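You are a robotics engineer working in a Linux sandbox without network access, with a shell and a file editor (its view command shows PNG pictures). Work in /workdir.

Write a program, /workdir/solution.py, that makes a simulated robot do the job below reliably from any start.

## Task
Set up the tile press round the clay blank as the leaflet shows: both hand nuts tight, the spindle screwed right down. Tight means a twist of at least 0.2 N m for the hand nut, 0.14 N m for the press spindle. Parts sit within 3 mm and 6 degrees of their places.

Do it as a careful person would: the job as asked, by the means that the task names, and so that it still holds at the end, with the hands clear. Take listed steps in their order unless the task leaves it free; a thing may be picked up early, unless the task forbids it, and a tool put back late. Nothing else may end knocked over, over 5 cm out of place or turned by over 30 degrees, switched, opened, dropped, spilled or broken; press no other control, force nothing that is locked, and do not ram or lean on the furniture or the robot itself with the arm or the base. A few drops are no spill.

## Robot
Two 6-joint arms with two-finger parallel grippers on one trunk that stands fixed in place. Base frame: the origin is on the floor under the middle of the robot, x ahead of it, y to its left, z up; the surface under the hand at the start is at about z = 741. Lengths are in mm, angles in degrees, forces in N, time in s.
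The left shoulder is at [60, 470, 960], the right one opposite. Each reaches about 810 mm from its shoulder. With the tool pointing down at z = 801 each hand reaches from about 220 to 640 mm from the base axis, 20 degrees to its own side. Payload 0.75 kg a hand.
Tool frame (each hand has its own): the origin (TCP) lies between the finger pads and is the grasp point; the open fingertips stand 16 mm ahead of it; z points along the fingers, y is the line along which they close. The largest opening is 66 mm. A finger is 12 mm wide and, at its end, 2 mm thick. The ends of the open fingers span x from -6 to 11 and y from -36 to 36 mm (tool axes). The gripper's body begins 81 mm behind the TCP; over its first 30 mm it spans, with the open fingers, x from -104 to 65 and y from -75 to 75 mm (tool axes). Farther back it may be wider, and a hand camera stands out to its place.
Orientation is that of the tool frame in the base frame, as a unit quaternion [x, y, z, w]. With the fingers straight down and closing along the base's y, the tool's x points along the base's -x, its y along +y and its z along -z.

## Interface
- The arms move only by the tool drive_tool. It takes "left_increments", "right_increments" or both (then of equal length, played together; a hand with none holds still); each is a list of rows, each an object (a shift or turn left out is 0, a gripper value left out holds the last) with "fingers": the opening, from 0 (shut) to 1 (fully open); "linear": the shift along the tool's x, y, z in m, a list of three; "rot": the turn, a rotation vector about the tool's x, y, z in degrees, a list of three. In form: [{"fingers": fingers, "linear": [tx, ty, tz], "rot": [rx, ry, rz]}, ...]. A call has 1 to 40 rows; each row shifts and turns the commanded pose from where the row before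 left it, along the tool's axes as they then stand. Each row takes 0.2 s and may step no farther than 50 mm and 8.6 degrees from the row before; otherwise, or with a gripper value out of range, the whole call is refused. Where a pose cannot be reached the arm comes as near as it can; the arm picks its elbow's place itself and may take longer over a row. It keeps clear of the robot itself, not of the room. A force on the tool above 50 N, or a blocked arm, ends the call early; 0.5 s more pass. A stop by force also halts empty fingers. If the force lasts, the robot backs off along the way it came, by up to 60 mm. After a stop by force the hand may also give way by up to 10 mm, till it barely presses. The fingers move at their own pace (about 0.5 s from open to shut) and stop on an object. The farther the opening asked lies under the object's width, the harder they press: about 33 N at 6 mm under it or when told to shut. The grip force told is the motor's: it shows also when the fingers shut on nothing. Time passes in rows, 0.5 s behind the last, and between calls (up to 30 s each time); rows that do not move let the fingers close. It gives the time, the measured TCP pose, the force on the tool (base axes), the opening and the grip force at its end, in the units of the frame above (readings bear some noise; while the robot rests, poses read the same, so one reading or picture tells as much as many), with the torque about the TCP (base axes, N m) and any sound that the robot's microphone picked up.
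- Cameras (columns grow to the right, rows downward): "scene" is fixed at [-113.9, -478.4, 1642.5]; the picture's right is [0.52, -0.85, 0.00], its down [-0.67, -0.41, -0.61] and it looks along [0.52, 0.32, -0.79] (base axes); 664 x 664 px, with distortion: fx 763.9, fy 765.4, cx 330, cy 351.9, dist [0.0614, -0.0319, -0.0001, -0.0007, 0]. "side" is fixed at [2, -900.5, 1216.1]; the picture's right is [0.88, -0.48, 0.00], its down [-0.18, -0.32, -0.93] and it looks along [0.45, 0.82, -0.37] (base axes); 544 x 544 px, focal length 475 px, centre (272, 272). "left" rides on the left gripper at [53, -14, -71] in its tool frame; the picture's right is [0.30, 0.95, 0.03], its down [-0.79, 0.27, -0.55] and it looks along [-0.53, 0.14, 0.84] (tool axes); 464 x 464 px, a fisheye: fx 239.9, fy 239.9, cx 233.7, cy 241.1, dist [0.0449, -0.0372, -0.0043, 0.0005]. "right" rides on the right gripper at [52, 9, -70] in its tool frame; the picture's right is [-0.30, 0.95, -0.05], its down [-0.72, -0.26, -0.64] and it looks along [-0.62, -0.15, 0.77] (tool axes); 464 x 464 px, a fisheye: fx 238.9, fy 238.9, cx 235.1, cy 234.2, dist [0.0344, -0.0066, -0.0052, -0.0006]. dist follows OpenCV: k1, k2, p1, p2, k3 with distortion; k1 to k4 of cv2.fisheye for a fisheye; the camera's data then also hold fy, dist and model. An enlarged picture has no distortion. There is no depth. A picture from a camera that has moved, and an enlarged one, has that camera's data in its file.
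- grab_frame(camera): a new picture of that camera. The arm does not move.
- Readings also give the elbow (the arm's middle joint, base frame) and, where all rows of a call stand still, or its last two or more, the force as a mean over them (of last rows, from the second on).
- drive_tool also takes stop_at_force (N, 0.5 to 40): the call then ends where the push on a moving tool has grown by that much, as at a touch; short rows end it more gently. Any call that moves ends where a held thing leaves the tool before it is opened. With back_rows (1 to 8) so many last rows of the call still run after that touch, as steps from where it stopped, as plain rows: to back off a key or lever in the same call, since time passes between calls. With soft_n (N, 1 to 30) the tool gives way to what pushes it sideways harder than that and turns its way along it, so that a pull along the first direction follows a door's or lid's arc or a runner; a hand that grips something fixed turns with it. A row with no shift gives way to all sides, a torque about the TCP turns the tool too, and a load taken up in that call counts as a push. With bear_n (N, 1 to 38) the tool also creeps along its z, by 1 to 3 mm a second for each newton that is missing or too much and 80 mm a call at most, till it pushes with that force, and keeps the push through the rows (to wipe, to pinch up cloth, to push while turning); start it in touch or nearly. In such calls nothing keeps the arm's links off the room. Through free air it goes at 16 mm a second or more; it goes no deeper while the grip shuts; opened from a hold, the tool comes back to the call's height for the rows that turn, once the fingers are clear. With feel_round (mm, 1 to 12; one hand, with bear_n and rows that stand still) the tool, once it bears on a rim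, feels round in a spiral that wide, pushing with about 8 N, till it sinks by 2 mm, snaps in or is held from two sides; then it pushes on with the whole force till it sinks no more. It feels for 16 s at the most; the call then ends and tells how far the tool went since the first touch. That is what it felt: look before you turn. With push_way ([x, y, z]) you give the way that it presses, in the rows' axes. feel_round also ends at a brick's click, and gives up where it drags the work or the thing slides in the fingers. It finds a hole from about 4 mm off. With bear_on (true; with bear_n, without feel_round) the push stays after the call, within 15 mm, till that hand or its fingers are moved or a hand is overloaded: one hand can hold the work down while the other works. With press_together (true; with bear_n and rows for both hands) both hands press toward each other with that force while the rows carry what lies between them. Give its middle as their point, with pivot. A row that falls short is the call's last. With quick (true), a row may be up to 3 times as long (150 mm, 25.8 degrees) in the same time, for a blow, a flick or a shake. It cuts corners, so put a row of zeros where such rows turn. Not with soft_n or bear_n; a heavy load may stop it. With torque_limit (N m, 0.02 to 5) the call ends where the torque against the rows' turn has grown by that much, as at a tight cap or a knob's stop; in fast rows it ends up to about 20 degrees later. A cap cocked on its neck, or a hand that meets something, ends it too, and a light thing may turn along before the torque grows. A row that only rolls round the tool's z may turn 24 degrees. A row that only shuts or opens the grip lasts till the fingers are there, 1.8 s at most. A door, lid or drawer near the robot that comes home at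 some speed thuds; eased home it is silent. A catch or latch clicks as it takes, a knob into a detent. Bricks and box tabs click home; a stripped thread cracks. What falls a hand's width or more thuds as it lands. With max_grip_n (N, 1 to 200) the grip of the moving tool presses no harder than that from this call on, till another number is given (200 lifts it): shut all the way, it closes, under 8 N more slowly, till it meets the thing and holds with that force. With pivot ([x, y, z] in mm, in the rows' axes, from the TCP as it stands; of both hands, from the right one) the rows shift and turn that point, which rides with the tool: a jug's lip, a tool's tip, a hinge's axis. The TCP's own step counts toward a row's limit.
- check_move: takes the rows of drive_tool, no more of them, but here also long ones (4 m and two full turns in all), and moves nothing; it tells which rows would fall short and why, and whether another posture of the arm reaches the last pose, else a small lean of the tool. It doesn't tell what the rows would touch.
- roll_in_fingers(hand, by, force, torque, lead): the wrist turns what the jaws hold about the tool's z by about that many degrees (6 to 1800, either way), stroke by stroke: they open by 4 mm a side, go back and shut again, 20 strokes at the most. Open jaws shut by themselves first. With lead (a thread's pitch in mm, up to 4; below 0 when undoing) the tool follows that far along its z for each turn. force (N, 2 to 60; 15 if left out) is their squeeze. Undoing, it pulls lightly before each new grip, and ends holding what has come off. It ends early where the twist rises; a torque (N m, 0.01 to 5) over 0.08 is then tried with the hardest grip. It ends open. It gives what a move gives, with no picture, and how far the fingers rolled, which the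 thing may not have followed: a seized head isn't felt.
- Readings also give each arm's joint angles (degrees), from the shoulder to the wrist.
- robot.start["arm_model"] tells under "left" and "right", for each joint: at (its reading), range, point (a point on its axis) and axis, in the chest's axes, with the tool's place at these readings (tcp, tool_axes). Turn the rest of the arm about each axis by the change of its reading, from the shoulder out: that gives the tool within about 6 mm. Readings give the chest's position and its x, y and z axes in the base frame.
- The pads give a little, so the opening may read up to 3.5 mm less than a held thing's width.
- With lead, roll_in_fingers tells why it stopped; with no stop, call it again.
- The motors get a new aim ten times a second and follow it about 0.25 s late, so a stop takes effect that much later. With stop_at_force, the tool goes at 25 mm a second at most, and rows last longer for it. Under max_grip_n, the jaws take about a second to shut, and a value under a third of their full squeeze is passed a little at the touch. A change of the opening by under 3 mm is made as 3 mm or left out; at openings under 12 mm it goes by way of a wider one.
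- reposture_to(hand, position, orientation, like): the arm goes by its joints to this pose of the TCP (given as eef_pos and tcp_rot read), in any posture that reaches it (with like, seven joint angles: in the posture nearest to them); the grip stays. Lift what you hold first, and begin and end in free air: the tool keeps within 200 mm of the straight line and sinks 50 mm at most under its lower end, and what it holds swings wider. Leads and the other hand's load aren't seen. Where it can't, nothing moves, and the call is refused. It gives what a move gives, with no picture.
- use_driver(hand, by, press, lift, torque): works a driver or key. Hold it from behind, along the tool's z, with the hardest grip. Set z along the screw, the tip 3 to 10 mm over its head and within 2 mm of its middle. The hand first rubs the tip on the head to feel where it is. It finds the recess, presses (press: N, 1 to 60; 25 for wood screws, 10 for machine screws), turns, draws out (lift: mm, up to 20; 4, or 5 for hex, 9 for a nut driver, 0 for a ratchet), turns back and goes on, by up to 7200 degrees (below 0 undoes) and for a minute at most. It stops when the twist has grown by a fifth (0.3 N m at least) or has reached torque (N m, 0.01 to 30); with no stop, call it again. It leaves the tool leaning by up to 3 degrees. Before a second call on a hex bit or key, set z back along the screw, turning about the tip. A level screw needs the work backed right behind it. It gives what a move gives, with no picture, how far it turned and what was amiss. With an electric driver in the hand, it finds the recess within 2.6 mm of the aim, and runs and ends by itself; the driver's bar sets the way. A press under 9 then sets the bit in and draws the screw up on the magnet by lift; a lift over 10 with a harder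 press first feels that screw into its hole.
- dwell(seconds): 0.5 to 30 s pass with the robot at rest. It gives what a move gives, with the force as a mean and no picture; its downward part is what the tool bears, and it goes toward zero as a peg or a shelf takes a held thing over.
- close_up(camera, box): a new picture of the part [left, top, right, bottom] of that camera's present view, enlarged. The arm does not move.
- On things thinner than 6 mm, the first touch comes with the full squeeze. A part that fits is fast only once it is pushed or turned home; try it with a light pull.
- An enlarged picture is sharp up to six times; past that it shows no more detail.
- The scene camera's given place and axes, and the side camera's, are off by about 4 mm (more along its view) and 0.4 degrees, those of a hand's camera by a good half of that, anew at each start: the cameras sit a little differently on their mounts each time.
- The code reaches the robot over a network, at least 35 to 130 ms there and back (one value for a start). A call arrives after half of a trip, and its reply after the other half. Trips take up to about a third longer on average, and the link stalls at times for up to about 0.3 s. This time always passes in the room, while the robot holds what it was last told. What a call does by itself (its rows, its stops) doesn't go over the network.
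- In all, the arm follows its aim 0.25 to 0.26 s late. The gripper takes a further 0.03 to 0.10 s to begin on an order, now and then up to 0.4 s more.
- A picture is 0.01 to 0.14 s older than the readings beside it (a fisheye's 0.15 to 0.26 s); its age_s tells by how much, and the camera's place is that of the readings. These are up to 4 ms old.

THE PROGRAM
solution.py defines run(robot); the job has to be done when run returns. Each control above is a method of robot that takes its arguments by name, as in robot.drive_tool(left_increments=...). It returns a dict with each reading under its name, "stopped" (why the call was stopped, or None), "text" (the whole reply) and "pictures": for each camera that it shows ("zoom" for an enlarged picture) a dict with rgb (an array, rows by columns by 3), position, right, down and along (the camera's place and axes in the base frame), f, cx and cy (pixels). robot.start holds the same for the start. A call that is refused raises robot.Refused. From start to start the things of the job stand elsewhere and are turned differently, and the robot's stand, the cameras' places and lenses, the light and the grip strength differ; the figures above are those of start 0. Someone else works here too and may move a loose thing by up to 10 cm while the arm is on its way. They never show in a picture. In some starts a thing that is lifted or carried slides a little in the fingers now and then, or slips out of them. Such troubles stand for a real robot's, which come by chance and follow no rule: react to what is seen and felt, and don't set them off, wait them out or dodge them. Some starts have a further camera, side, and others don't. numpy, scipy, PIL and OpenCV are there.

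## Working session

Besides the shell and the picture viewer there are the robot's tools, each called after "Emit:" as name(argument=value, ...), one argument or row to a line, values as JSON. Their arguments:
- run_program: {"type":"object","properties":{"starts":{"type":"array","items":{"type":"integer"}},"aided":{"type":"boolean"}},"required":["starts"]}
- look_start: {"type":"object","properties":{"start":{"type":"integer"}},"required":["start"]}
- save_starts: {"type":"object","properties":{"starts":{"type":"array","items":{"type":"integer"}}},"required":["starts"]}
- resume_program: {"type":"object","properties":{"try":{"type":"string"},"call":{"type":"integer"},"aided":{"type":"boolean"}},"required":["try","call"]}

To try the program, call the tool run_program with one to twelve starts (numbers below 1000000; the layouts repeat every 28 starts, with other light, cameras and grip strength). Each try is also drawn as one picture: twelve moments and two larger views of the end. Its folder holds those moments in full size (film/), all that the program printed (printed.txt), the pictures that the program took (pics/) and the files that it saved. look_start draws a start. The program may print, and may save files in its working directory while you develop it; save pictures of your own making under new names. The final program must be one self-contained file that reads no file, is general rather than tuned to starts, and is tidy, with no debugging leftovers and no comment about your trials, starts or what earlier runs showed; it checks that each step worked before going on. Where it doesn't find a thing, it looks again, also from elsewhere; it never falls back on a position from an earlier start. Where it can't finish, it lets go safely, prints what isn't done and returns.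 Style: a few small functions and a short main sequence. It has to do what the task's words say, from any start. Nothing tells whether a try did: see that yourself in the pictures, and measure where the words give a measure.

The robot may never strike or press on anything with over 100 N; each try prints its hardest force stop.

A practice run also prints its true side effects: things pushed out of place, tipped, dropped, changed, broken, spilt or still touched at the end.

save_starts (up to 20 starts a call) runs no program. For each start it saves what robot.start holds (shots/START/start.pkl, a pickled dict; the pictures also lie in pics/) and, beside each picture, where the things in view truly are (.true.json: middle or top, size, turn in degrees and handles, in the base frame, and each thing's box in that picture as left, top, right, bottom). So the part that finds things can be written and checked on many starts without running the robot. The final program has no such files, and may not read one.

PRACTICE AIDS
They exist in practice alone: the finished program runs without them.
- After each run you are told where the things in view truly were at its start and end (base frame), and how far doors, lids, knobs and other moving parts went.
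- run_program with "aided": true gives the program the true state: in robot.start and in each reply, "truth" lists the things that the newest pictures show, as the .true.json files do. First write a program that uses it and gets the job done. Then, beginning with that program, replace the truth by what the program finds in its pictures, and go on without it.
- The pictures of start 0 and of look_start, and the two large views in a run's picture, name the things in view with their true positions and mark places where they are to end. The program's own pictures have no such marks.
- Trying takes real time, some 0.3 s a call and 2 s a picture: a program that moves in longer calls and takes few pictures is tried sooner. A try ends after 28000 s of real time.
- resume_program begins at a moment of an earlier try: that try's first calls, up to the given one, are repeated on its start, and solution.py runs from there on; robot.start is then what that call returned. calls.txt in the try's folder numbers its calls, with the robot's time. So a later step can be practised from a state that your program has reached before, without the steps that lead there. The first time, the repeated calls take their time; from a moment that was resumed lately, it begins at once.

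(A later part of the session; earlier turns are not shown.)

Emit:
run_program(
  starts=[31,33,44,28,30,35,37],
  aided=true,
)

```text
start 31: the program ran to its end; ended at 813 s after 468 calls; force stops 0; side effects: none; picture: runs/029_start31/film.png
truly, at the start (base frame, mm): press base middle [555.0, -120.0, 795.0], turned -96.0 degrees; guide pin middle [291.0, 84.0, 762.0], turned -90.0 degrees; guide pin middle [291.0, 46.0, 762.0], turned -90.0 degrees; flower die middle [529.0, 296.0, 742.0], turned 129.0 degrees; tile mould middle [525.0, 63.0, 745.0], turned 100.0 degrees; clay blank middle [443.0, 156.0, 741.0], turned 9.0 degrees; square punch middle [375.0, -147.0, 749.0], turned -99.0 degrees; press crossbar middle [345.0, -21.0, 744.0], turned 169.0 degrees; hand nut middle [373.0, -309.0, 743.0], turned -158.0 degrees; hand nut middle [292.0, -273.0, 743.0], turned 108.0 degrees; press spindle middle [456.0, -323.0, 751.0], turned -104.0 degrees; pin holder middle [291.0, 65.0, 745.0], turned -90.0 degrees; spindle holder middle [538.0, -291.0, 754.0], turned -134.0 degrees; leaflet middle [760.0, 68.0, 878.0], turned -84.0 degrees
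truly, at the end (base frame, mm): press base middle [385.0, -196.0, 795.0], turned -146.0 degrees; guide pin middle [356.0, -217.0, 765.0], turned 35.0 degrees; guide pin middle [416.0, -176.0, 765.0], turned -114.0 degrees; flower die middle [386.0, -196.0, 763.0], turned -146.0 degrees; tile mould middle [388.0, -82.0, 756.0], turned -178.0 degrees; clay blank middle [443.0, 156.0, 741.0], turned 9.0 degrees; square punch middle [307.0, -74.0, 749.0], turned 45.0 degrees; press crossbar middle [341.0, 11.0, 744.0], turned -174.0 degrees; hand nut middle [373.0, -309.0, 743.0], turned -158.0 degrees; hand nut middle [292.0, -273.0, 743.0], turned 108.0 degrees; press spindle middle [456.0, -323.0, 751.0], turned -104.0 degrees; folded orange t-shirt middle [436.0, 509.0, 765.0]; folded orange t-shirt middle [428.0, 507.0, 745.0]
Trying again, as TEST DROP die.
Trying again, as the right arm was stopped: stopped in row 5 (right hand): the held thing left the tool; the commanded pose is now the measured one.
Trying again, as TEST DROP mould.
Trying again, as the mould is not where it was.
Trying again, as the mould is not where it was.
Trying again, as the mould is not where it was.
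Trying again, as the mould is not where it was.
Trying again, as the mould is not where it was.
Trying again, as the mould is not where it was.
Given up, as there is no end of trouble with the mould. Not done: mould, clay, punch, crossbar, nut, nut, spindle.

start 33: the program ran to its end; ended at 687 s after 412 calls; force stops 0; side effects: none; picture: runs/029_start33/film.png
truly, at the start (base frame, mm): press base middle [496.0, 100.0, 791.0], turned -155.0 degrees; guide pin middle [280.0, 278.0, 758.0], turned -81.0 degrees; guide pin middle [286.0, 240.0, 758.0], turned -81.0 degrees; flower die middle [551.0, 247.0, 737.0], turned -70.0 degrees; tile mould middle [411.0, 235.0, 740.0], turned 159.0 degrees; clay blank middle [364.0, 333.0, 736.0], turned -90.0 degrees; square punch middle [354.0, -100.0, 744.0], turned -172.0 degrees; press crossbar middle [314.0, 89.0, 740.0], turned 81.0 degrees; hand nut middle [408.0, -55.0, 738.0], turned -67.0 degrees; hand nut middle [423.0, -130.0, 738.0], turned 50.0 degrees; press spindle middle [585.0, -68.0, 746.0], turned -77.0 degrees; pin holder middle [283.0, 259.0, 740.0], turned -81.0 degrees; spindle holder middle [518.0, -111.0, 764.0], turned -43.0 degrees; leaflet middle [754.0, 188.0, 866.0], turned -87.0 degrees
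truly, at the end (base frame, mm): press base middle [514.0, 201.0, 791.0], turned -129.0 degrees; guide pin middle [538.0, 229.0, 761.0], turned -128.0 degrees; guide pin middle [492.0, 172.0, 761.0], turned -39.0 degrees; flower die middle [515.0, 201.0, 758.0], turned -128.0 degrees; tile mould middle [516.0, 201.0, 770.0], turned 51.0 degrees; clay blank middle [515.0, 202.0, 770.0], turned -39.0 degrees; square punch middle [516.0, 200.0, 789.0], turned 142.0 degrees; press crossbar middle [325.0, 261.0, 740.0], turned 51.0 degrees; hand nut middle [408.0, -55.0, 738.0], turned -67.0 degrees; hand nut middle [423.0, -130.0, 738.0], turned 50.0 degrees; press spindle middle [585.0, -68.0, 746.0], turned -77.0 degrees; pin holder middle [245.0, 293.0, 740.0], turned -111.0 degrees; folded orange t-shirt middle [400.0, 717.0, 760.0]; folded orange t-shirt middle [400.0, 708.0, 740.0]
Trying again, as the die is not where it was.
Trying again, as TEST DROP die.
Trying again, as TEST DROP mould.
Trying again, as TEST DROP clay.
Trying again, as TEST DROP crossbar.
Given up, as the crossbar is nowhere to be seen. Not done: crossbar, nut, nut, spindle.

start 44: the program ran to its end; ended at 1428 s after 898 calls; force stops 0; side effects: none; picture: runs/029_start44/film.png
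truly, at the start (base frame, mm): press base middle [571.0, -123.0, 799.0], turned 16.0 degrees; guide pin middle [397.0, 25.0, 765.0], turned -57.0 degrees; guide pin middle [380.0, -10.0, 765.0], turned 168.0 degrees; flower die middle [619.0, 83.0, 744.0], turned -142.0 degrees; tile mould middle [381.0, 194.0, 747.0], turned -102.0 degrees; clay blank middle [479.0, 177.0, 743.0], turned -119.0 degrees; square punch middle [356.0, -371.0, 751.0], turned 128.0 degrees; press crossbar middle [414.0, -145.0, 747.0], turned -82.0 degrees; hand nut middle [335.0, -311.0, 746.0], turned -116.0 degrees; hand nut middle [394.0, -318.0, 746.0], turned 23.0 degrees; press spindle middle [501.0, -363.0, 753.0], turned -41.0 degrees; pin holder middle [388.0, 8.0, 747.0], turned -115.0 degrees; spindle holder middle [589.0, -380.0, 757.0], turned -39.0 degrees
truly, at the end (base frame, mm): press base middle [447.0, -182.0, 799.0], turned -41.0 degrees; guide pin middle [475.0, -206.0, 768.0], turned -164.0 degrees; guide pin middle [418.0, -158.0, 768.0], turned -120.0 degrees; flower die middle [447.0, -181.0, 766.0], turned -40.0 degrees; tile mould middle [447.0, -181.0, 778.0], turned 140.0 degrees; clay blank middle [431.0, 11.0, 743.0], turned -113.0 degrees; square punch middle [448.0, -181.0, 786.0], turned 49.0 degrees; press crossbar middle [448.0, -182.0, 842.0], turned 139.0 degrees; hand nut middle [503.0, -230.0, 856.0], turned -3.0 degrees; hand nut middle [391.0, -134.0, 856.0], turned 131.0 degrees; press spindle middle [332.0, -266.0, 777.0], turned 35.0 degrees; folded orange t-shirt middle [557.0, 443.0, 767.0]; folded orange t-shirt middle [548.0, 441.0, 747.0]
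Trying again, as TEST DROP die.
Trying again, as TEST DROP mould.
Trying again, as TEST DROP clay.
Trying again, as TEST DROP crossbar.
Trying again, as TEST DROP spindle.
Trying again, as the spindle is not where it was.
Trying again, as the spindle is not where it was.
Trying again, as the right arm cannot reach [ 702. -336.  946.].
Trying again, as the right arm cannot reach [ 702. -336.  946.].
Trying again, as the right arm cannot reach [ 702. -336.  946.].
Trying again, as the right arm cannot reach [ 702. -336.  946.].
Given up, as there is no end of trouble with the spindle. Not done: spindle.

start 28: the program ran to its end; ended at 1764 s after 1056 calls; force stops 0; side effects: none; picture: runs/029_start28/film.png
truly, at the start (base frame, mm): press base middle [530.0, -102.0, 799.0], turned 172.0 degrees; guide pin middle [388.0, -100.0, 767.0], turned -105.0 degrees; guide pin middle [362.0, -126.0, 767.0], turned 76.0 degrees; flower die middle [413.0, 75.0, 747.0], turned 64.0 degrees; tile mould middle [474.0, 247.0, 750.0], turned 147.0 degrees; clay blank middle [409.0, -344.0, 746.0], turned 69.0 degrees; square punch middle [566.0, -225.0, 754.0], turned -171.0 degrees; press crossbar middle [409.0, -240.0, 750.0], turned -163.0 degrees; hand nut middle [277.0, -315.0, 748.0], turned 38.0 degrees; hand nut middle [303.0, 222.0, 748.0], turned 13.0 degrees; press spindle middle [656.0, -396.0, 756.0], turned 149.0 degrees; pin holder middle [375.0, -113.0, 750.0], turned -134.0 degrees; spindle holder middle [516.0, -387.0, 760.0], turned -62.0 degrees; leaflet middle [769.0, -45.0, 884.0], turned -96.0 degrees
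truly, at the end (base frame, mm): press base middle [414.0, -226.0, 799.0], turned -148.0 degrees; guide pin middle [384.0, -245.0, 770.0], turned 89.0 degrees; guide pin middle [445.0, -207.0, 770.0], turned 179.0 degrees; flower die middle [415.0, -226.0, 767.0], turned -148.0 degrees; tile mould middle [415.0, -225.0, 779.0], turned -148.0 degrees; clay blank middle [416.0, -225.0, 779.0], turned 32.0 degrees; square punch middle [416.0, -225.0, 797.0], turned -59.0 degrees; press crossbar middle [415.0, -226.0, 841.0], turned -148.0 degrees; hand nut middle [355.0, -264.0, 854.0], turned 164.0 degrees; hand nut middle [474.0, -189.0, 854.0], turned -151.0 degrees; press spindle middle [327.0, 49.0, 778.0], turned 147.0 degrees; folded orange t-shirt middle [407.0, 430.0, 770.0]; folded orange t-shirt middle [403.0, 422.0, 750.0]; spindle holder middle [516.0, -388.0, 760.0], turned -62.0 degrees
Trying again, as TEST DROP die.
Trying again, as TEST DROP mould.
Trying again, as TEST DROP clay.
Trying again, as TEST DROP crossbar.
Trying again, as TEST DROP spindle.
Trying again, as the spindle is not where it was.
Trying again, as the spindle is not where it was.
Trying again, as the spindle is not where it was.
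Trying again, as the spindle is not where it was.
Trying again, as the spindle is not where it was.
Trying again, as the spindle is not where it was.
Given up, as there is no end of trouble with the spindle. Not done: spindle.

start 30: the program ran to its end; ended at 1186 s after 737 calls; force stops 0; side effects: none; picture: runs/029_start30/film.png
truly, at the start (base frame, mm): press base middle [516.0, 187.0, 809.0], turned -8.0 degrees; guide pin middle [341.0, 418.0, 775.0], turned -4.0 degrees; guide pin middle [359.0, 383.0, 775.0], turned 127.0 degrees; flower die middle [640.0, 383.0, 754.0], turned 45.0 degrees; tile mould middle [484.0, 373.0, 757.0], turned 30.0 degrees; clay blank middle [411.0, 478.0, 753.0], turned 66.0 degrees; square punch middle [429.0, -41.0, 761.0], turned 175.0 degrees; press crossbar middle [351.0, 141.0, 757.0], turned 101.0 degrees; hand nut middle [413.0, 23.0, 755.0], turned -125.0 degrees; hand nut middle [321.0, -67.0, 755.0], turned 172.0 degrees; press spindle middle [548.0, 27.0, 763.0], turned 159.0 degrees; pin holder middle [350.0, 401.0, 757.0], turned -62.0 degrees; spindle holder middle [542.0, -77.0, 767.0], turned -122.0 degrees
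truly, at the end (base frame, mm): press base middle [410.0, 239.0, 809.0], turned -16.0 degrees; guide pin middle [374.0, 249.0, 778.0], turned -50.0 degrees; guide pin middle [446.0, 228.0, 778.0], turned -95.0 degrees; flower die middle [410.0, 238.0, 775.0], turned -16.0 degrees; tile mould middle [409.0, 238.0, 788.0], turned 164.0 degrees; clay blank middle [409.0, 239.0, 787.0], turned 163.0 degrees; square punch middle [409.0, 237.0, 806.0], turned -17.0 degrees; press crossbar middle [410.0, 238.0, 849.0], turned 164.0 degrees; hand nut middle [339.0, 260.0, 866.0], turned 89.0 degrees; hand nut middle [481.0, 218.0, 866.0], turned -138.0 degrees; press spindle middle [412.0, 239.0, 859.0], turned -152.0 degrees; pin holder middle [290.0, 569.0, 757.0], turned -83.0 degrees; folded orange t-shirt middle [518.0, 708.0, 777.0]; folded orange t-shirt middle [519.0, 699.0, 757.0]
Trying again, as TEST DROP die.
Trying again, as TEST DROP mould.
Trying again, as TEST DROP clay.
Trying again, as TEST DROP crossbar.
Trying again, as TEST DROP spindle.
Trying again, as the spindle does not sit in its place.
Trying again, as the spindle is not where it was.
Given up, as the spindle is nowhere to be seen. Not done: spindle.

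start 35: the program ran to its end; ended at 1475 s after 908 calls; force stops 0; side effects: none; picture: runs/029_start35/film.png
truly, at the start (base frame, mm): press base middle [480.0, 13.0, 793.0], turned -88.0 degrees; guide pin middle [332.0, 142.0, 759.0], turned -80.0 degrees; guide pin middle [340.0, 103.0, 759.0], turned 2.0 degrees; flower die middle [604.0, 34.0, 738.0], turned 134.0 degrees; tile mould middle [481.0, 163.0, 741.0], turned -6.0 degrees; clay blank middle [387.0, 270.0, 737.0], turned 135.0 degrees; square punch middle [613.0, -77.0, 745.0], turned 92.0 degrees; press crossbar middle [352.0, -126.0, 741.0], turned 62.0 degrees; hand nut middle [452.0, -195.0, 739.0], turned 93.0 degrees; hand nut middle [332.0, -269.0, 739.0], turned 142.0 degrees; press spindle middle [482.0, -280.0, 747.0], turned -130.0 degrees; pin holder middle [336.0, 122.0, 741.0], turned -79.0 degrees; spindle holder middle [553.0, -256.0, 751.0], turned -57.0 degrees; folded orange t-shirt middle [435.0, 523.0, 761.0]; folded orange t-shirt middle [437.0, 515.0, 741.0]
truly, at the end (base frame, mm): press base middle [484.0, 275.0, 793.0], turned -90.0 degrees; guide pin middle [483.0, 312.0, 762.0], turned -169.0 degrees; guide pin middle [484.0, 238.0, 762.0], turned 79.0 degrees; flower die middle [483.0, 275.0, 759.0], turned -90.0 degrees; tile mould middle [484.0, 274.0, 772.0], turned 90.0 degrees; clay blank middle [484.0, 273.0, 771.0], turned -90.0 degrees; square punch middle [485.0, 274.0, 790.0], turned -89.0 degrees; press crossbar middle [484.0, 274.0, 835.0], turned 90.0 degrees; hand nut middle [483.0, 201.0, 850.0], turned 141.0 degrees; hand nut middle [484.0, 348.0, 850.0], turned 97.0 degrees; press spindle middle [429.0, -158.0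, 770.0], turned -176.0 degrees; folded orange t-shirt middle [435.0, 523.0, 761.0]; folded orange t-shirt middle [437.0, 515.0, 741.0]
Trying again, as TEST DROP die.
Trying again, as the die has slipped out of the fingers.
Trying again, as TEST DROP mould.
Trying again, as TEST DROP clay.
Trying again, as the punch is not where it was.
Trying again, as TEST DROP crossbar.
Trying again, as the right arm was stopped: stopped in row 7 (right hand): the held thing left the tool; the commanded pose is now the measured one.
Trying again, as the spindle is not where it was.
Given up, as the spindle is nowhere to be seen. Not done: spindle.

start 37: the program ran to its end; ended at 866 s after 534 calls; force stops 0; side effects: none; picture: runs/029_start37/film.png
truly, at the start (base frame, mm): press base middle [518.0, 22.0, 799.0], turned -91.0 degrees; guide pin middle [327.0, 292.0, 765.0], turned -62.0 degrees; guide pin middle [346.0, 257.0, 765.0], turned -62.0 degrees; flower die middle [570.0, 299.0, 744.0], turned 83.0 degrees; tile mould middle [427.0, 273.0, 747.0], turned 124.0 degrees; clay blank middle [346.0, 421.0, 743.0], turned 148.0 degrees; square punch middle [613.0, -166.0, 751.0], turned 158.0 degrees; press crossbar middle [334.0, 61.0, 747.0], turned 110.0 degrees; hand nut middle [357.0, -79.0, 745.0], turned -10.0 degrees; hand nut middle [283.0, -160.0, 745.0], turned 157.0 degrees; press spindle middle [387.0, -161.0, 753.0], turned 171.0 degrees; pin holder middle [336.0, 275.0, 747.0], turned -62.0 degrees; spindle holder middle [521.0, -135.0, 772.0], turned -96.0 degrees
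truly, at the end (base frame, mm): press base middle [463.0, 119.0, 799.0], turned -127.0 degrees; guide pin middle [441.0, 88.0, 768.0], turned -70.0 degrees; guide pin middle [486.0, 148.0, 768.0], turned 87.0 degrees; flower die middle [463.0, 118.0, 766.0], turned 53.0 degrees; tile mould middle [463.0, 117.0, 778.0], turned -127.0 degrees; clay blank middle [464.0, 117.0, 777.0], turned 141.0 degrees; square punch middle [463.0, 117.0, 797.0], turned -37.0 degrees; press crossbar middle [399.0, 349.0, 747.0], turned 73.0 degrees; hand nut middle [357.0, -79.0, 745.0], turned -10.0 degrees; hand nut middle [283.0, -160.0, 745.0], turned 157.0 degrees; press spindle middle [387.0, -161.0, 753.0], turned 171.0 degrees; folded orange t-shirt middle [405.0, 673.0, 767.0]; pin holder middle [294.0, 308.0, 747.0], turned -53.0 degrees; folded orange t-shirt middle [405.0, 664.0, 747.0]
Trying again, as the left arm does not get to [530.  64. 882.].
Trying again, as TEST DROP die.
Trying again, as TEST DROP mould.
Trying again, as TEST DROP clay.
Trying again, as the left arm was stopped: stopped in row 5 (left hand): the held thing left the tool; the commanded pose is now the measured one.
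Trying again, as TEST DROP crossbar.
Trying again, as the crossbar is not where it was.
Given up, as the crossbar is nowhere to be seen. Not done: crossbar, nut, nut, spindle.
```

```bash
cd /workdir && for p in "31 mould 14" "44 clay 8" "30 spindle 24" "37 crossbar 12" "33 crossbar 6" "28 spindle 6"; do set -- $p; echo "=== $1"; sed -n "/DROPPED $2/,\$p" runs/029_start$1/log.txt | grep -v "File\|\^\|lower" | cut -c1-170 | head -$3; done; grep -h -A8 "DROPPED" runs/029_*/log.txt | grep "TRUTH\|search" | cut -c1-150 | awk '/TRUTH/{t=$0} /search/{print t " || " $0}' | sed 's/{}//; s/TRUTH//' | cut -c1-210
```

```text
=== 31
576 DROPPED mould 10 20
576 TROUBLE TEST DROP mould
576    TRUTH tile mould [388.0, -82.0, 756.0] -178.0 27 [735.0, 777.0] {}
587 search mould 170 [ 0.05  0.41 22.77  0.46  0.14  0.31]
663 search mould 2000 [0.06 0.45 2.59 0.39 0.14 0.34]
663    snap 59
663 plan mould 1.79 now 0.47 direct 6.4 arm 1 via [ 530.   -165.    734.37] lean 15.0 15.0 w 25.69
677 locate mould 0.34 [-1.6  -1.42 -3.22 -0.07  0.04 -4.97]
677    snap 60
677 TROUBLE the mould is not where it was
677    TRUTH tile mould [388.0, -82.0, 756.0] -178.0 27 [735.0, 777.0] {}
693 search mould 170 [0.08 0.51 2.67 0.44 0.14 0.3 ]
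693    snap 61
693 plan mould 1.71 now 0.31 direct 7.03 arm 1 via [ 545.   -165.    734.37] lean 5.03 5.0 w 25.69
=== 44
732 DROPPED clay 12 37
732 TROUBLE TEST DROP clay
732    TRUTH clay blank [437.0, 9.0, 751.0] -109.0 155 [737.0, 765.0] {}
746 search clay 170 [ 0.    0.   89.99  0.29 23.25  0.47 85.02  0.32  0.14  0.49]
746    snap 82
746 locate base 0.75 [-0.87 -0.63 -1.57 -0.36  0.05  0.14]
746    snap 83
746 mounted clay 0.6 [ 0.81  1.55  0.23 -0.72 -0.36 -0.12]
=== 30
992 DROPPED spindle 5 20
992 TROUBLE TEST DROP spindle
992    TRUTH press spindle [301.0, 23.0, 763.0] -179.0 73 [723.0, 802.0] {}
1007 search spindle 170 [73.18  0.7   0.31  0.  ]
1007    snap 136
1007 plan spindle 1.57 now 0.53 direct 1.57 arm 0 goal [412.17 239.32 832.18] lean 43.18 29.69 w 47.28
1019 locate spindle 0.66 [-0.22 -0.31 -0.58 -0.05  0.05  0.62]
1019    snap 137
1022 locate spindle 0.67 [-0.1  -0.08  0.68 -0.02  0.02 -0.27]
1022    snap 138
1026 locate spindle 0.64 [-0.59  0.04  0.06 -0.09  0.09 -0.4 ]
1026    snap 139
1026 pick spindle off [ 1.18 -0.09 -0.94 -0.28 -0.22 -0.47]
1027 gripped 45.8 47.28 32.8
1035 hold spindle 0.57 [-0.17 -0.07  0.08  0.16  0.28 -0.3 ] 0.57 [-0.17 -0.07  0.08  0.16  0.28 -0.3 ]
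1035    snap 140
1035 locate base 0.58 [-0.16  0.16  0.52  0.01 -0.07 -0.9 ]
1035    snap 141
1039 lined 29.94 [ 0.36  0.15 36.15  0.05  0.17 -0.07] [ 0.8 -1.   0.1]
1043 felt {'seconds': np.float64(3.903291076923078)} [ -0.58  -0.61 -13.92  -0.17   0.07  -0.11] [ 0.5 -0.3  2. ] 
1044 locate base 0.61 [ 0.63  0.41 -0.03  0.08 -0.23  0.56]
1044    snap 142
1044 seen [ -0.44  -0.23 -13.9   -0.03  -0.13  -0.66]
1049 locate base 0.55 [-0.27  0.46 -0.21 -0.07  0.18  0.2 ]
=== 37
671 DROPPED crossbar 12 14
671 TROUBLE TEST DROP crossbar
671    TRUTH press crossbar [399.0, 349.0, 747.0] 73.0 180 [737.0, 756.0] {}
683 search crossbar 170 [0.   0.   0.   0.   0.34 0.12]
754 search crossbar 2000 [0.13 0.37 6.5  0.31 0.34 0.08]
754    snap 82
754 plan crossbar 0.0 now 0.0 direct 0.0 arm 0 goal [463.6  117.37 831.96] lean 0.13 0.34 w 31.67
769 locate crossbar 0.24 [0.81 3.02 1.43 0.11 0.02 0.71]
769    snap 83
769 TROUBLE the crossbar is not where it was
769    TRUTH press crossbar [399.0, 349.0, 747.0] 73.0 180 [737.0, 756.0] {}
785 search crossbar 170 [0.05 0.28 6.26 0.31 0.34 0.  ]
=== 33
589 DROPPED crossbar 11 13
589 TROUBLE TEST DROP crossbar
589    TRUTH press crossbar [325.0, 261.0, 740.0] 51.0 0 [731.0, 749.0] {}
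603 search crossbar 170 [0.02 0.14 0.   0.   0.27 0.14]
677 search crossbar 2000 [0.   0.   0.   0.   0.27 0.12]
677 GIVEN UP Traceback (most recent call last):
=== 28
1176 DROPPED spindle 20 41
1176 TROUBLE TEST DROP spindle
1176    TRUTH press spindle [327.0, 49.0, 778.0] 147.0 180 [741.0, 815.0] {}
1189 search spindle 170 [72.98  0.64 72.91  0.05  0.42  0.  ]
1189    snap 169
1189 plan spindle 1.6 now 0.55 direct 1.6 arm 1 goal [ 412.42 -224.21  825.04] lean 44.33 29.58 w 44.93
400     flower die [451.0, -107.0, 758.0] 119.0 15 [741.0, 776.0]  || 413 search die 170 [ 0.05  0.26 14.3   0.54  0.51  0.06]
512     tile mould [459.0, -121.0, 760.0] 19.0 25 [741.0, 780.0]  || 523 search mould 170 [ 0.07  0.54 24.32  0.69  0.13  0.32]
588     clay blank [471.0, -350.0, 746.0] 125.0 0 [741.0, 751.0]  || 602 search clay 170 [ 0.02  0.64 90.01  0.42  7.29  0.54 94.21  0.46  0.3   0.37]
695     press crossbar [339.0, -73.0, 750.0] -119.0 0 [741.0, 759.0]  || 707 search crossbar 170 [0.13 0.87 0.27 0.19]
1176     press spindle [327.0, 49.0, 778.0] 147.0 180 [741.0, 815.0]  || 1189 search spindle 170 [72.98  0.64 72.91  0.05  0.42  0.  ]
284     flower die [549.0, 258.0, 767.0] 168.0 16 [747.0, 787.0]  || 296 search die 170 [ 0.    0.   15.71  0.36  0.18  0.05]
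284     flower die [549.0, 258.0, 767.0] 168.0 16 [747.0, 787.0]  || 367 search die 2000 [ 0.05  0.26 15.79  0.47  0.18  0.09]
433     tile mould [474.0, 355.0, 757.0] 56.0 0 [747.0, 767.0]  || 448 search mould 170 [0.02 0.68 0.38 0.47]
511     clay blank [427.0, 350.0, 753.0] 125.0 0 [747.0, 758.0]  || 525 search clay 170 [ 0.01  0.71 90.04  0.45  0.3   0.63]
618     press crossbar [452.0, 324.0, 757.0] 176.0 180 [747.0, 766.0]  || 630 search crossbar 170 [0.28 0.76 0.38 0.16]
992     press spindle [301.0, 23.0, 763.0] -179.0 73 [723.0, 802.0]  || 1007 search spindle 170 [73.18  0.7   0.31  0.  ]
383     flower die [402.0, 47.0, 742.0] 34.0 0 [735.0, 748.0]  || 407 search die 170 [0.05 0.63 3.31 0.56 0.27 0.07]
576     tile mould [388.0, -82.0, 756.0] -178.0 27 [735.0, 777.0]  || 587 search mould 170 [ 0.05  0.41 22.77  0.46  0.14  0.31]
576     tile mould [388.0, -82.0, 756.0] -178.0 27 [735.0, 777.0]  || 663 search mould 2000 [0.06 0.45 2.59 0.39 0.14 0.34]
321     flower die [518.0, 334.0, 750.0] -81.0 16 [731.0, 769.0]  || 332 search die 170 [ 0.04  0.3  15.78  0.62  0.16  0.07]
394     tile mould [408.0, 237.0, 740.0] 155.0 0 [731.0, 750.0]  || 408 search mould 170 [0.03 0.72 0.19 0.27]
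473     clay blank [440.0, 269.0, 736.0] -154.0 180 [731.0, 741.0]  || 489 search clay 170 [ 0.04  0.76 90.    0.35  0.2   0.51]
589     press crossbar [325.0, 261.0, 740.0] 51.0 0 [731.0, 749.0]  || 603 search crossbar 170 [0.02 0.14 0.   0.   0.27 0.14]
589     press crossbar [325.0, 261.0, 740.0] 51.0 0 [731.0, 749.0]  || 677 search crossbar 2000 [0.   0.   0.   0.   0.27 0.12]
363     flower die [416.0, 70.0, 738.0] 74.0 0 [732.0, 744.0]  || 379 search die 170 [0.06 0.66 1.85 0.63 0.06 0.07]
470     tile mould [340.0, 294.0, 741.0] 63.0 0 [732.0, 751.0]  || 482 search mould 170 [0.03 0.79 0.08 0.3 ]
565     clay blank [403.0, 268.0, 737.0] 152.0 0 [732.0, 742.0]  || 578 search clay 170 [ 0.04  0.79 89.94  0.53  0.31  0.35]
784     press crossbar [448.0, 78.0, 741.0] 85.0 0 [732.0, 750.0]  || 799 search crossbar 170 [0.23 0.94 0.18 0.21]
322     flower die [566.0, 299.0, 744.0] 83.0 0 [737.0, 750.0]  || 338 search die 170 [0.05 0.55 1.6  0.07 0.05 0.06]
397     tile mould [401.0, 209.0, 747.0] 40.0 0 [737.0, 757.0]  || 411 search mould 170 [0.03 0.62 2.8  0.55 0.23 0.32]
478     clay blank [456.0, 256.0, 743.0] -162.0 0 [737.0, 748.0]  || 492 search clay 170 [ 0.01  0.7  90.1   0.39  0.23  0.33]
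671     press crossbar [399.0, 349.0, 747.0] 73.0 180 [737.0, 756.0]  || 683 search crossbar 170 [0.   0.   0.   0.   0.34 0.12]
671     press crossbar [399.0, 349.0, 747.0] 73.0 180 [737.0, 756.0]  || 754 search crossbar 2000 [0.13 0.37 6.5  0.31 0.34 0.08]
372     flower die [486.0, -112.0, 758.0] 33.0 15 [738.0, 778.0]  || 384 search die 170 [ 0.    0.   15.1   0.42  0.09  0.07]
372     flower die [486.0, -112.0, 758.0] 33.0 15 [738.0, 778.0]  || 457 search die 2000 [ 0.    0.   15.01  0.48  0.09  0.08]
592     tile mould [466.0, -103.0, 759.0] 140.0 26 [738.0, 779.0]  || 606 search mould 170 [ 0.04  0.44 26.8   0.65  0.12  0.26]
732     clay blank [437.0, 9.0, 751.0] -109.0 155 [737.0, 765.0]  || 746 search clay 170 [ 0.    0.   89.99  0.29 23.25  0.47 85.02  0.32  0.14  0.49]
805     press crossbar [489.0, 44.0, 747.0] -91.0 0 [738.0, 756.0]  || 825 search crossbar 170 [0.1  0.84 0.18 0.11]
1203     press spindle [332.0, -266.0, 777.0] 35.0 180 [738.0, 815.0]  || 1215 search spindle 170 [73.04  0.36 73.53  0.25  0.4   0.06]
1203     press spindle [332.0, -266.0, 777.0] 35.0 180 [738.0, 815.0]  || 1291 search spindle 2000 [72.94  0.3  73.38  0.27  0.4   0.06]
```

```bash
cd /workdir && wc -l src/*.py dev/*.py && cat dev/build.sh && cat src/10_geometry.py src/20_shapes.py
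```

```text
    79 src/10_geometry.py
   107 src/20_shapes.py
   148 src/30_view.py
   224 src/40_arm.py
    99 src/45_parts.py
   102 src/50_calibrate.py
   165 src/60_detect.py
    77 src/65_pins.py
   210 src/70_bench.py
    89 src/75_plan.py
   142 src/80_handle.py
   127 src/85_base.py
   151 src/88_press.py
    39 src/90_main.py
    80 dev/exp_common.py
    57 dev/hooks.py
    15 dev/maps.py
    38 dev/models.py
    11 dev/mont.py
    54 dev/off.py
    13 dev/plot.py
     9 dev/sm.py
    13 dev/st.py
    17 dev/st2.py
    19 dev/st3.py
     9 dev/st4.py
     2 dev/sub.py
    16 dev/t_cal.py
    17 dev/t_col.py
    24 dev/t_det.py
    20 dev/t_hole.py
    26 dev/t_model.py
    14 dev/t_model2.py
    29 dev/t_pin.py
    13 dev/t_pin2.py
    10 dev/t_pinsearch.py
    13 dev/t_pintop.py
    45 dev/t_plan.py
    12 dev/t_rep.py
    16 dev/t_seek.py
    24 dev/t_sp.py
    36 dev/t_sp2.py
    19 dev/t_sp3.py
    19 dev/tab.py
     5 dev/tr.py
    25 dev/x_drag.py
    25 dev/x_drop.py
    25 dev/x_fric.py
    17 dev/x_guard.py
    25 dev/x_ins.py
    27 dev/x_nut.py
    35 dev/x_rep.py
    14 dev/x_slip.py
    30 dev/x_spin.py
    20 dev/x_survey.py
  2697 total
#!/bin/bash
cd /workdir; cat src/*.py "$@" > solution.py; python3 -c "import ast;ast.parse(open('solution.py').read())"
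from contextlib import suppress
from itertools import product, repeat

import cv2
import numpy as np
from scipy.optimize import linprog
from scipy.spatial import ConvexHull
from scipy.spatial.distance import cdist
from scipy.spatial.transform import Rotation

inv, norm = np.linalg.inv, np.linalg.norm
X, Y, Z = np.eye(3)
DEBUG = {}  #DEV


# ---------------------------------------------------------------- poses (4 x 4; mm and degrees)

def pose(place=(0, 0, 0), axes=np.eye(3)):
    result = np.eye(4)
    result[:3, :3], result[:3, 3] = axes, place
    return result


def turn(vector):
    return cv2.Rodrigues(np.radians(np.asarray(vector, float)))[0]


def turn_vector(axes):
    return Rotation.from_matrix(axes[:3, :3]).as_rotvec(degrees=True)


def shift(x=0.0, y=0.0, z=0.0):
    return pose((x, y, z))


def spin(angle, axis=Z):
    return pose(axes=turn(axis * angle))


def apply(frame, points):
    return np.asarray(points) @ frame[:3, :3].T + frame[:3, 3]


def nudged(frame, step):
    """The frame shifted by step[:3] and turned about its own origin by step[3:6]."""
    return pose(frame[:3, 3] + step[:3], turn(step[3:6]) @ frame[:3, :3])


def gap(goal, frame):
    """The step that nudges the frame onto the goal."""
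    return np.r_[goal[:3, 3] - frame[:3, 3], turn_vector(goal[:3, :3] @ frame[:3, :3].T)]


def between(start, goal, share):
    return nudged(start, gap(goal, start) * share)


def heading(vector):
    return np.degrees(np.arctan2(vector[1], vector[0]))


def tilt(frame):
    return np.degrees(np.arccos(np.clip(frame[2, 2], -1, 1)))


def levelled(frame):
    """The pose set upright, where it is nearly so."""
    return pose(frame[:3, 3]) @ spin(heading(frame[:3, 0])) if tilt(frame) < 2.5 else frame


def unit(vectors):
    return vectors / (norm(vectors, axis=-1, keepdims=True) + 1e-12)
LOGFILE = []  #DEV
def log(*words):  #DEV
    np.set_printoptions(suppress=True, linewidth=200, precision=2)  #DEV
    words = [round(float(w), 2) if isinstance(w, (float, np.floating)) else w for w in words]  #DEV
    print(int(DEBUG["t"]()) if "t" in DEBUG else "", *words, file=LOGFILE[0] if LOGFILE else None, flush=True)  #DEV
def snap(tag, view, *groups):  #DEV
    DEBUG.get("snap", lambda *a: None)(tag, view, *groups)  #DEV


# ---------------------------------------------------------------- shapes

BEVEL = 0.3


def ring(radius, x=0.0, corners=32):
    angles = (np.arange(corners) + 0.5) * 2 * np.pi / corners
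    return np.c_[x + radius * np.cos(angles), radius * np.sin(angles)]


def rect(length, width, x=0.0, y=0.0):
    return np.array([[1, 1], [-1, 1], [-1, -1], [1, -1]]) * [length / 2, width / 2] + [x, y]


def box(xs, ys, zs):
    return np.array([[x, y, z] for x in xs for y in ys for z in zs], float)


def at_height(outline, z):
    return np.c_[outline, np.full(len(outline), float(z))]


def hull(points):
    """A convex solid, as rows of outward normal and offset."""
    return np.unique(ConvexHull(points).equations.round(4), axis=0)


def prism(outline, low, high):
    outline = outline[::max(1, len(outline) // 16)]
    return np.r_[at_height(outline, low), at_height(outline, high)]


def skin(corners, spacing):
    """Points spread over the surface of the convex solid with these corners."""
    shares = np.array([[a, b, 24 - a - b] for a in range(25) for b in range(25 - a)]) / 24
    points = (shares @ corners[ConvexHull(corners).simplices]).reshape(-1, 3)
    return np.r_[corners, points[np.unique((points / spacing).round(), axis=0, return_index=True)[1]]]


def placed(solids, frame):
    back = inv(frame)
    return [planes @ back for planes in solids]


def distance(points, solids):
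    """Roughly how far each point is outside the nearest solid."""
    return np.min([(points @ s[:, :3].T + s[:, 3]).max(1) for s in solids] + [np.full(len(points), 1e3)], 0)


def hidden(points, eye, solids, inset=0.4):
    """Which points the solids hide from the eye."""
    result = np.zeros(len(points), bool)
    for planes in solids:
        near = points @ planes[:, :3].T + planes[:, 3] + inset
        far = planes[:, :3] @ eye + planes[:, 3] + inset
        cross = near / (near - far + 1e-9)
        enter = np.where(near > 0, np.where(far > 0, 2, cross), 0).max(1)
        leave = np.where((near <= 0) & (far > 0), cross, 1).min(1)
        result |= enter < leave
    return result


def edge_samples(start, end, face_a, face_b, smooth=False, weight=1.0):
    """Points on an edge: place, direction, both faces' normals, whether it's on a curved wall, weight."""
    length = norm(end - start)
    count = max(1, int(round(min(length / 2, 2.5 * np.sqrt(length)))))
    points = start + np.outer((np.arange(count) + 0.5) / count, end - start)
    return np.c_[points, np.tile(np.r_[(end - start) / length, face_a, face_b, smooth, weight], (count, 1))]


def prism_edges(outline, low, high):
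    foot, top = at_height(outline, low + BEVEL), at_height(outline, high - BEVEL)
    walls = unit(np.cross(top - np.roll(top, 1, 0), Z))
    for i, wall in enumerate(walls):
        yield edge_samples(top[i - 1], top[i], Z, wall)
        yield edge_samples(foot[i - 1], foot[i], -Z, wall, weight=0.6)
        yield edge_samples(foot[i - 1], top[i - 1], walls[i - 1], wall, smooth=len(outline) > 8)


def mark_edges(outline, z):
    points = at_height(outline, z)
    return [edge_samples(points[i - 1], points[i], Z, Z) for i in range(len(points))]


class Shape:
    """Upright prisms (outline, low, high) with marks (outline, height) such as holes on their tops.
    Where a prism is hollow or not convex, walls gives the convex prisms that stand in for them all."""

    def __init__(self, scale, prisms, marks=(), walls=None):
        prisms, marks, walls = ([[scale * term for term in item] for item in items] for items in (prisms, marks, walls or prisms))
        self.edges = np.vstack([e for p in prisms for e in prism_edges(*p)] + [e for m in marks for e in mark_edges(*m)])
        self.pieces = [prism(*wall) for wall in walls]
        self.solids = [hull(piece) for piece in self.pieces]
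        self.points = np.vstack([skin(piece, 10) for piece in self.pieces])
        self.middle = Z * self.points[:, 2].max() / 2

    def visible(self, frame, eye, blockers=()):
        """Places, directions and weights of the edge points that the eye sees."""
        local = apply(inv(frame), eye)
        sight = unit(local - self.edges[:, :3])
        front_a, front_b = (sight * self.edges[:, 6:9]).sum(1) > 0, (sight * self.edges[:, 9:12]).sum(1) > 0
        edges = self.edges[np.where(self.edges[:, 12] > 0, front_a != front_b, front_a | front_b)]
        edges = edges[~hidden(edges[:, :3], local, self.solids)]
        edges = edges[~hidden(apply(frame, edges[:, :3]), eye, blockers)]
        return apply(frame, edges[:, :3]), edges[:, 3:6] @ frame[:3, :3].T, edges[:, 13]
```

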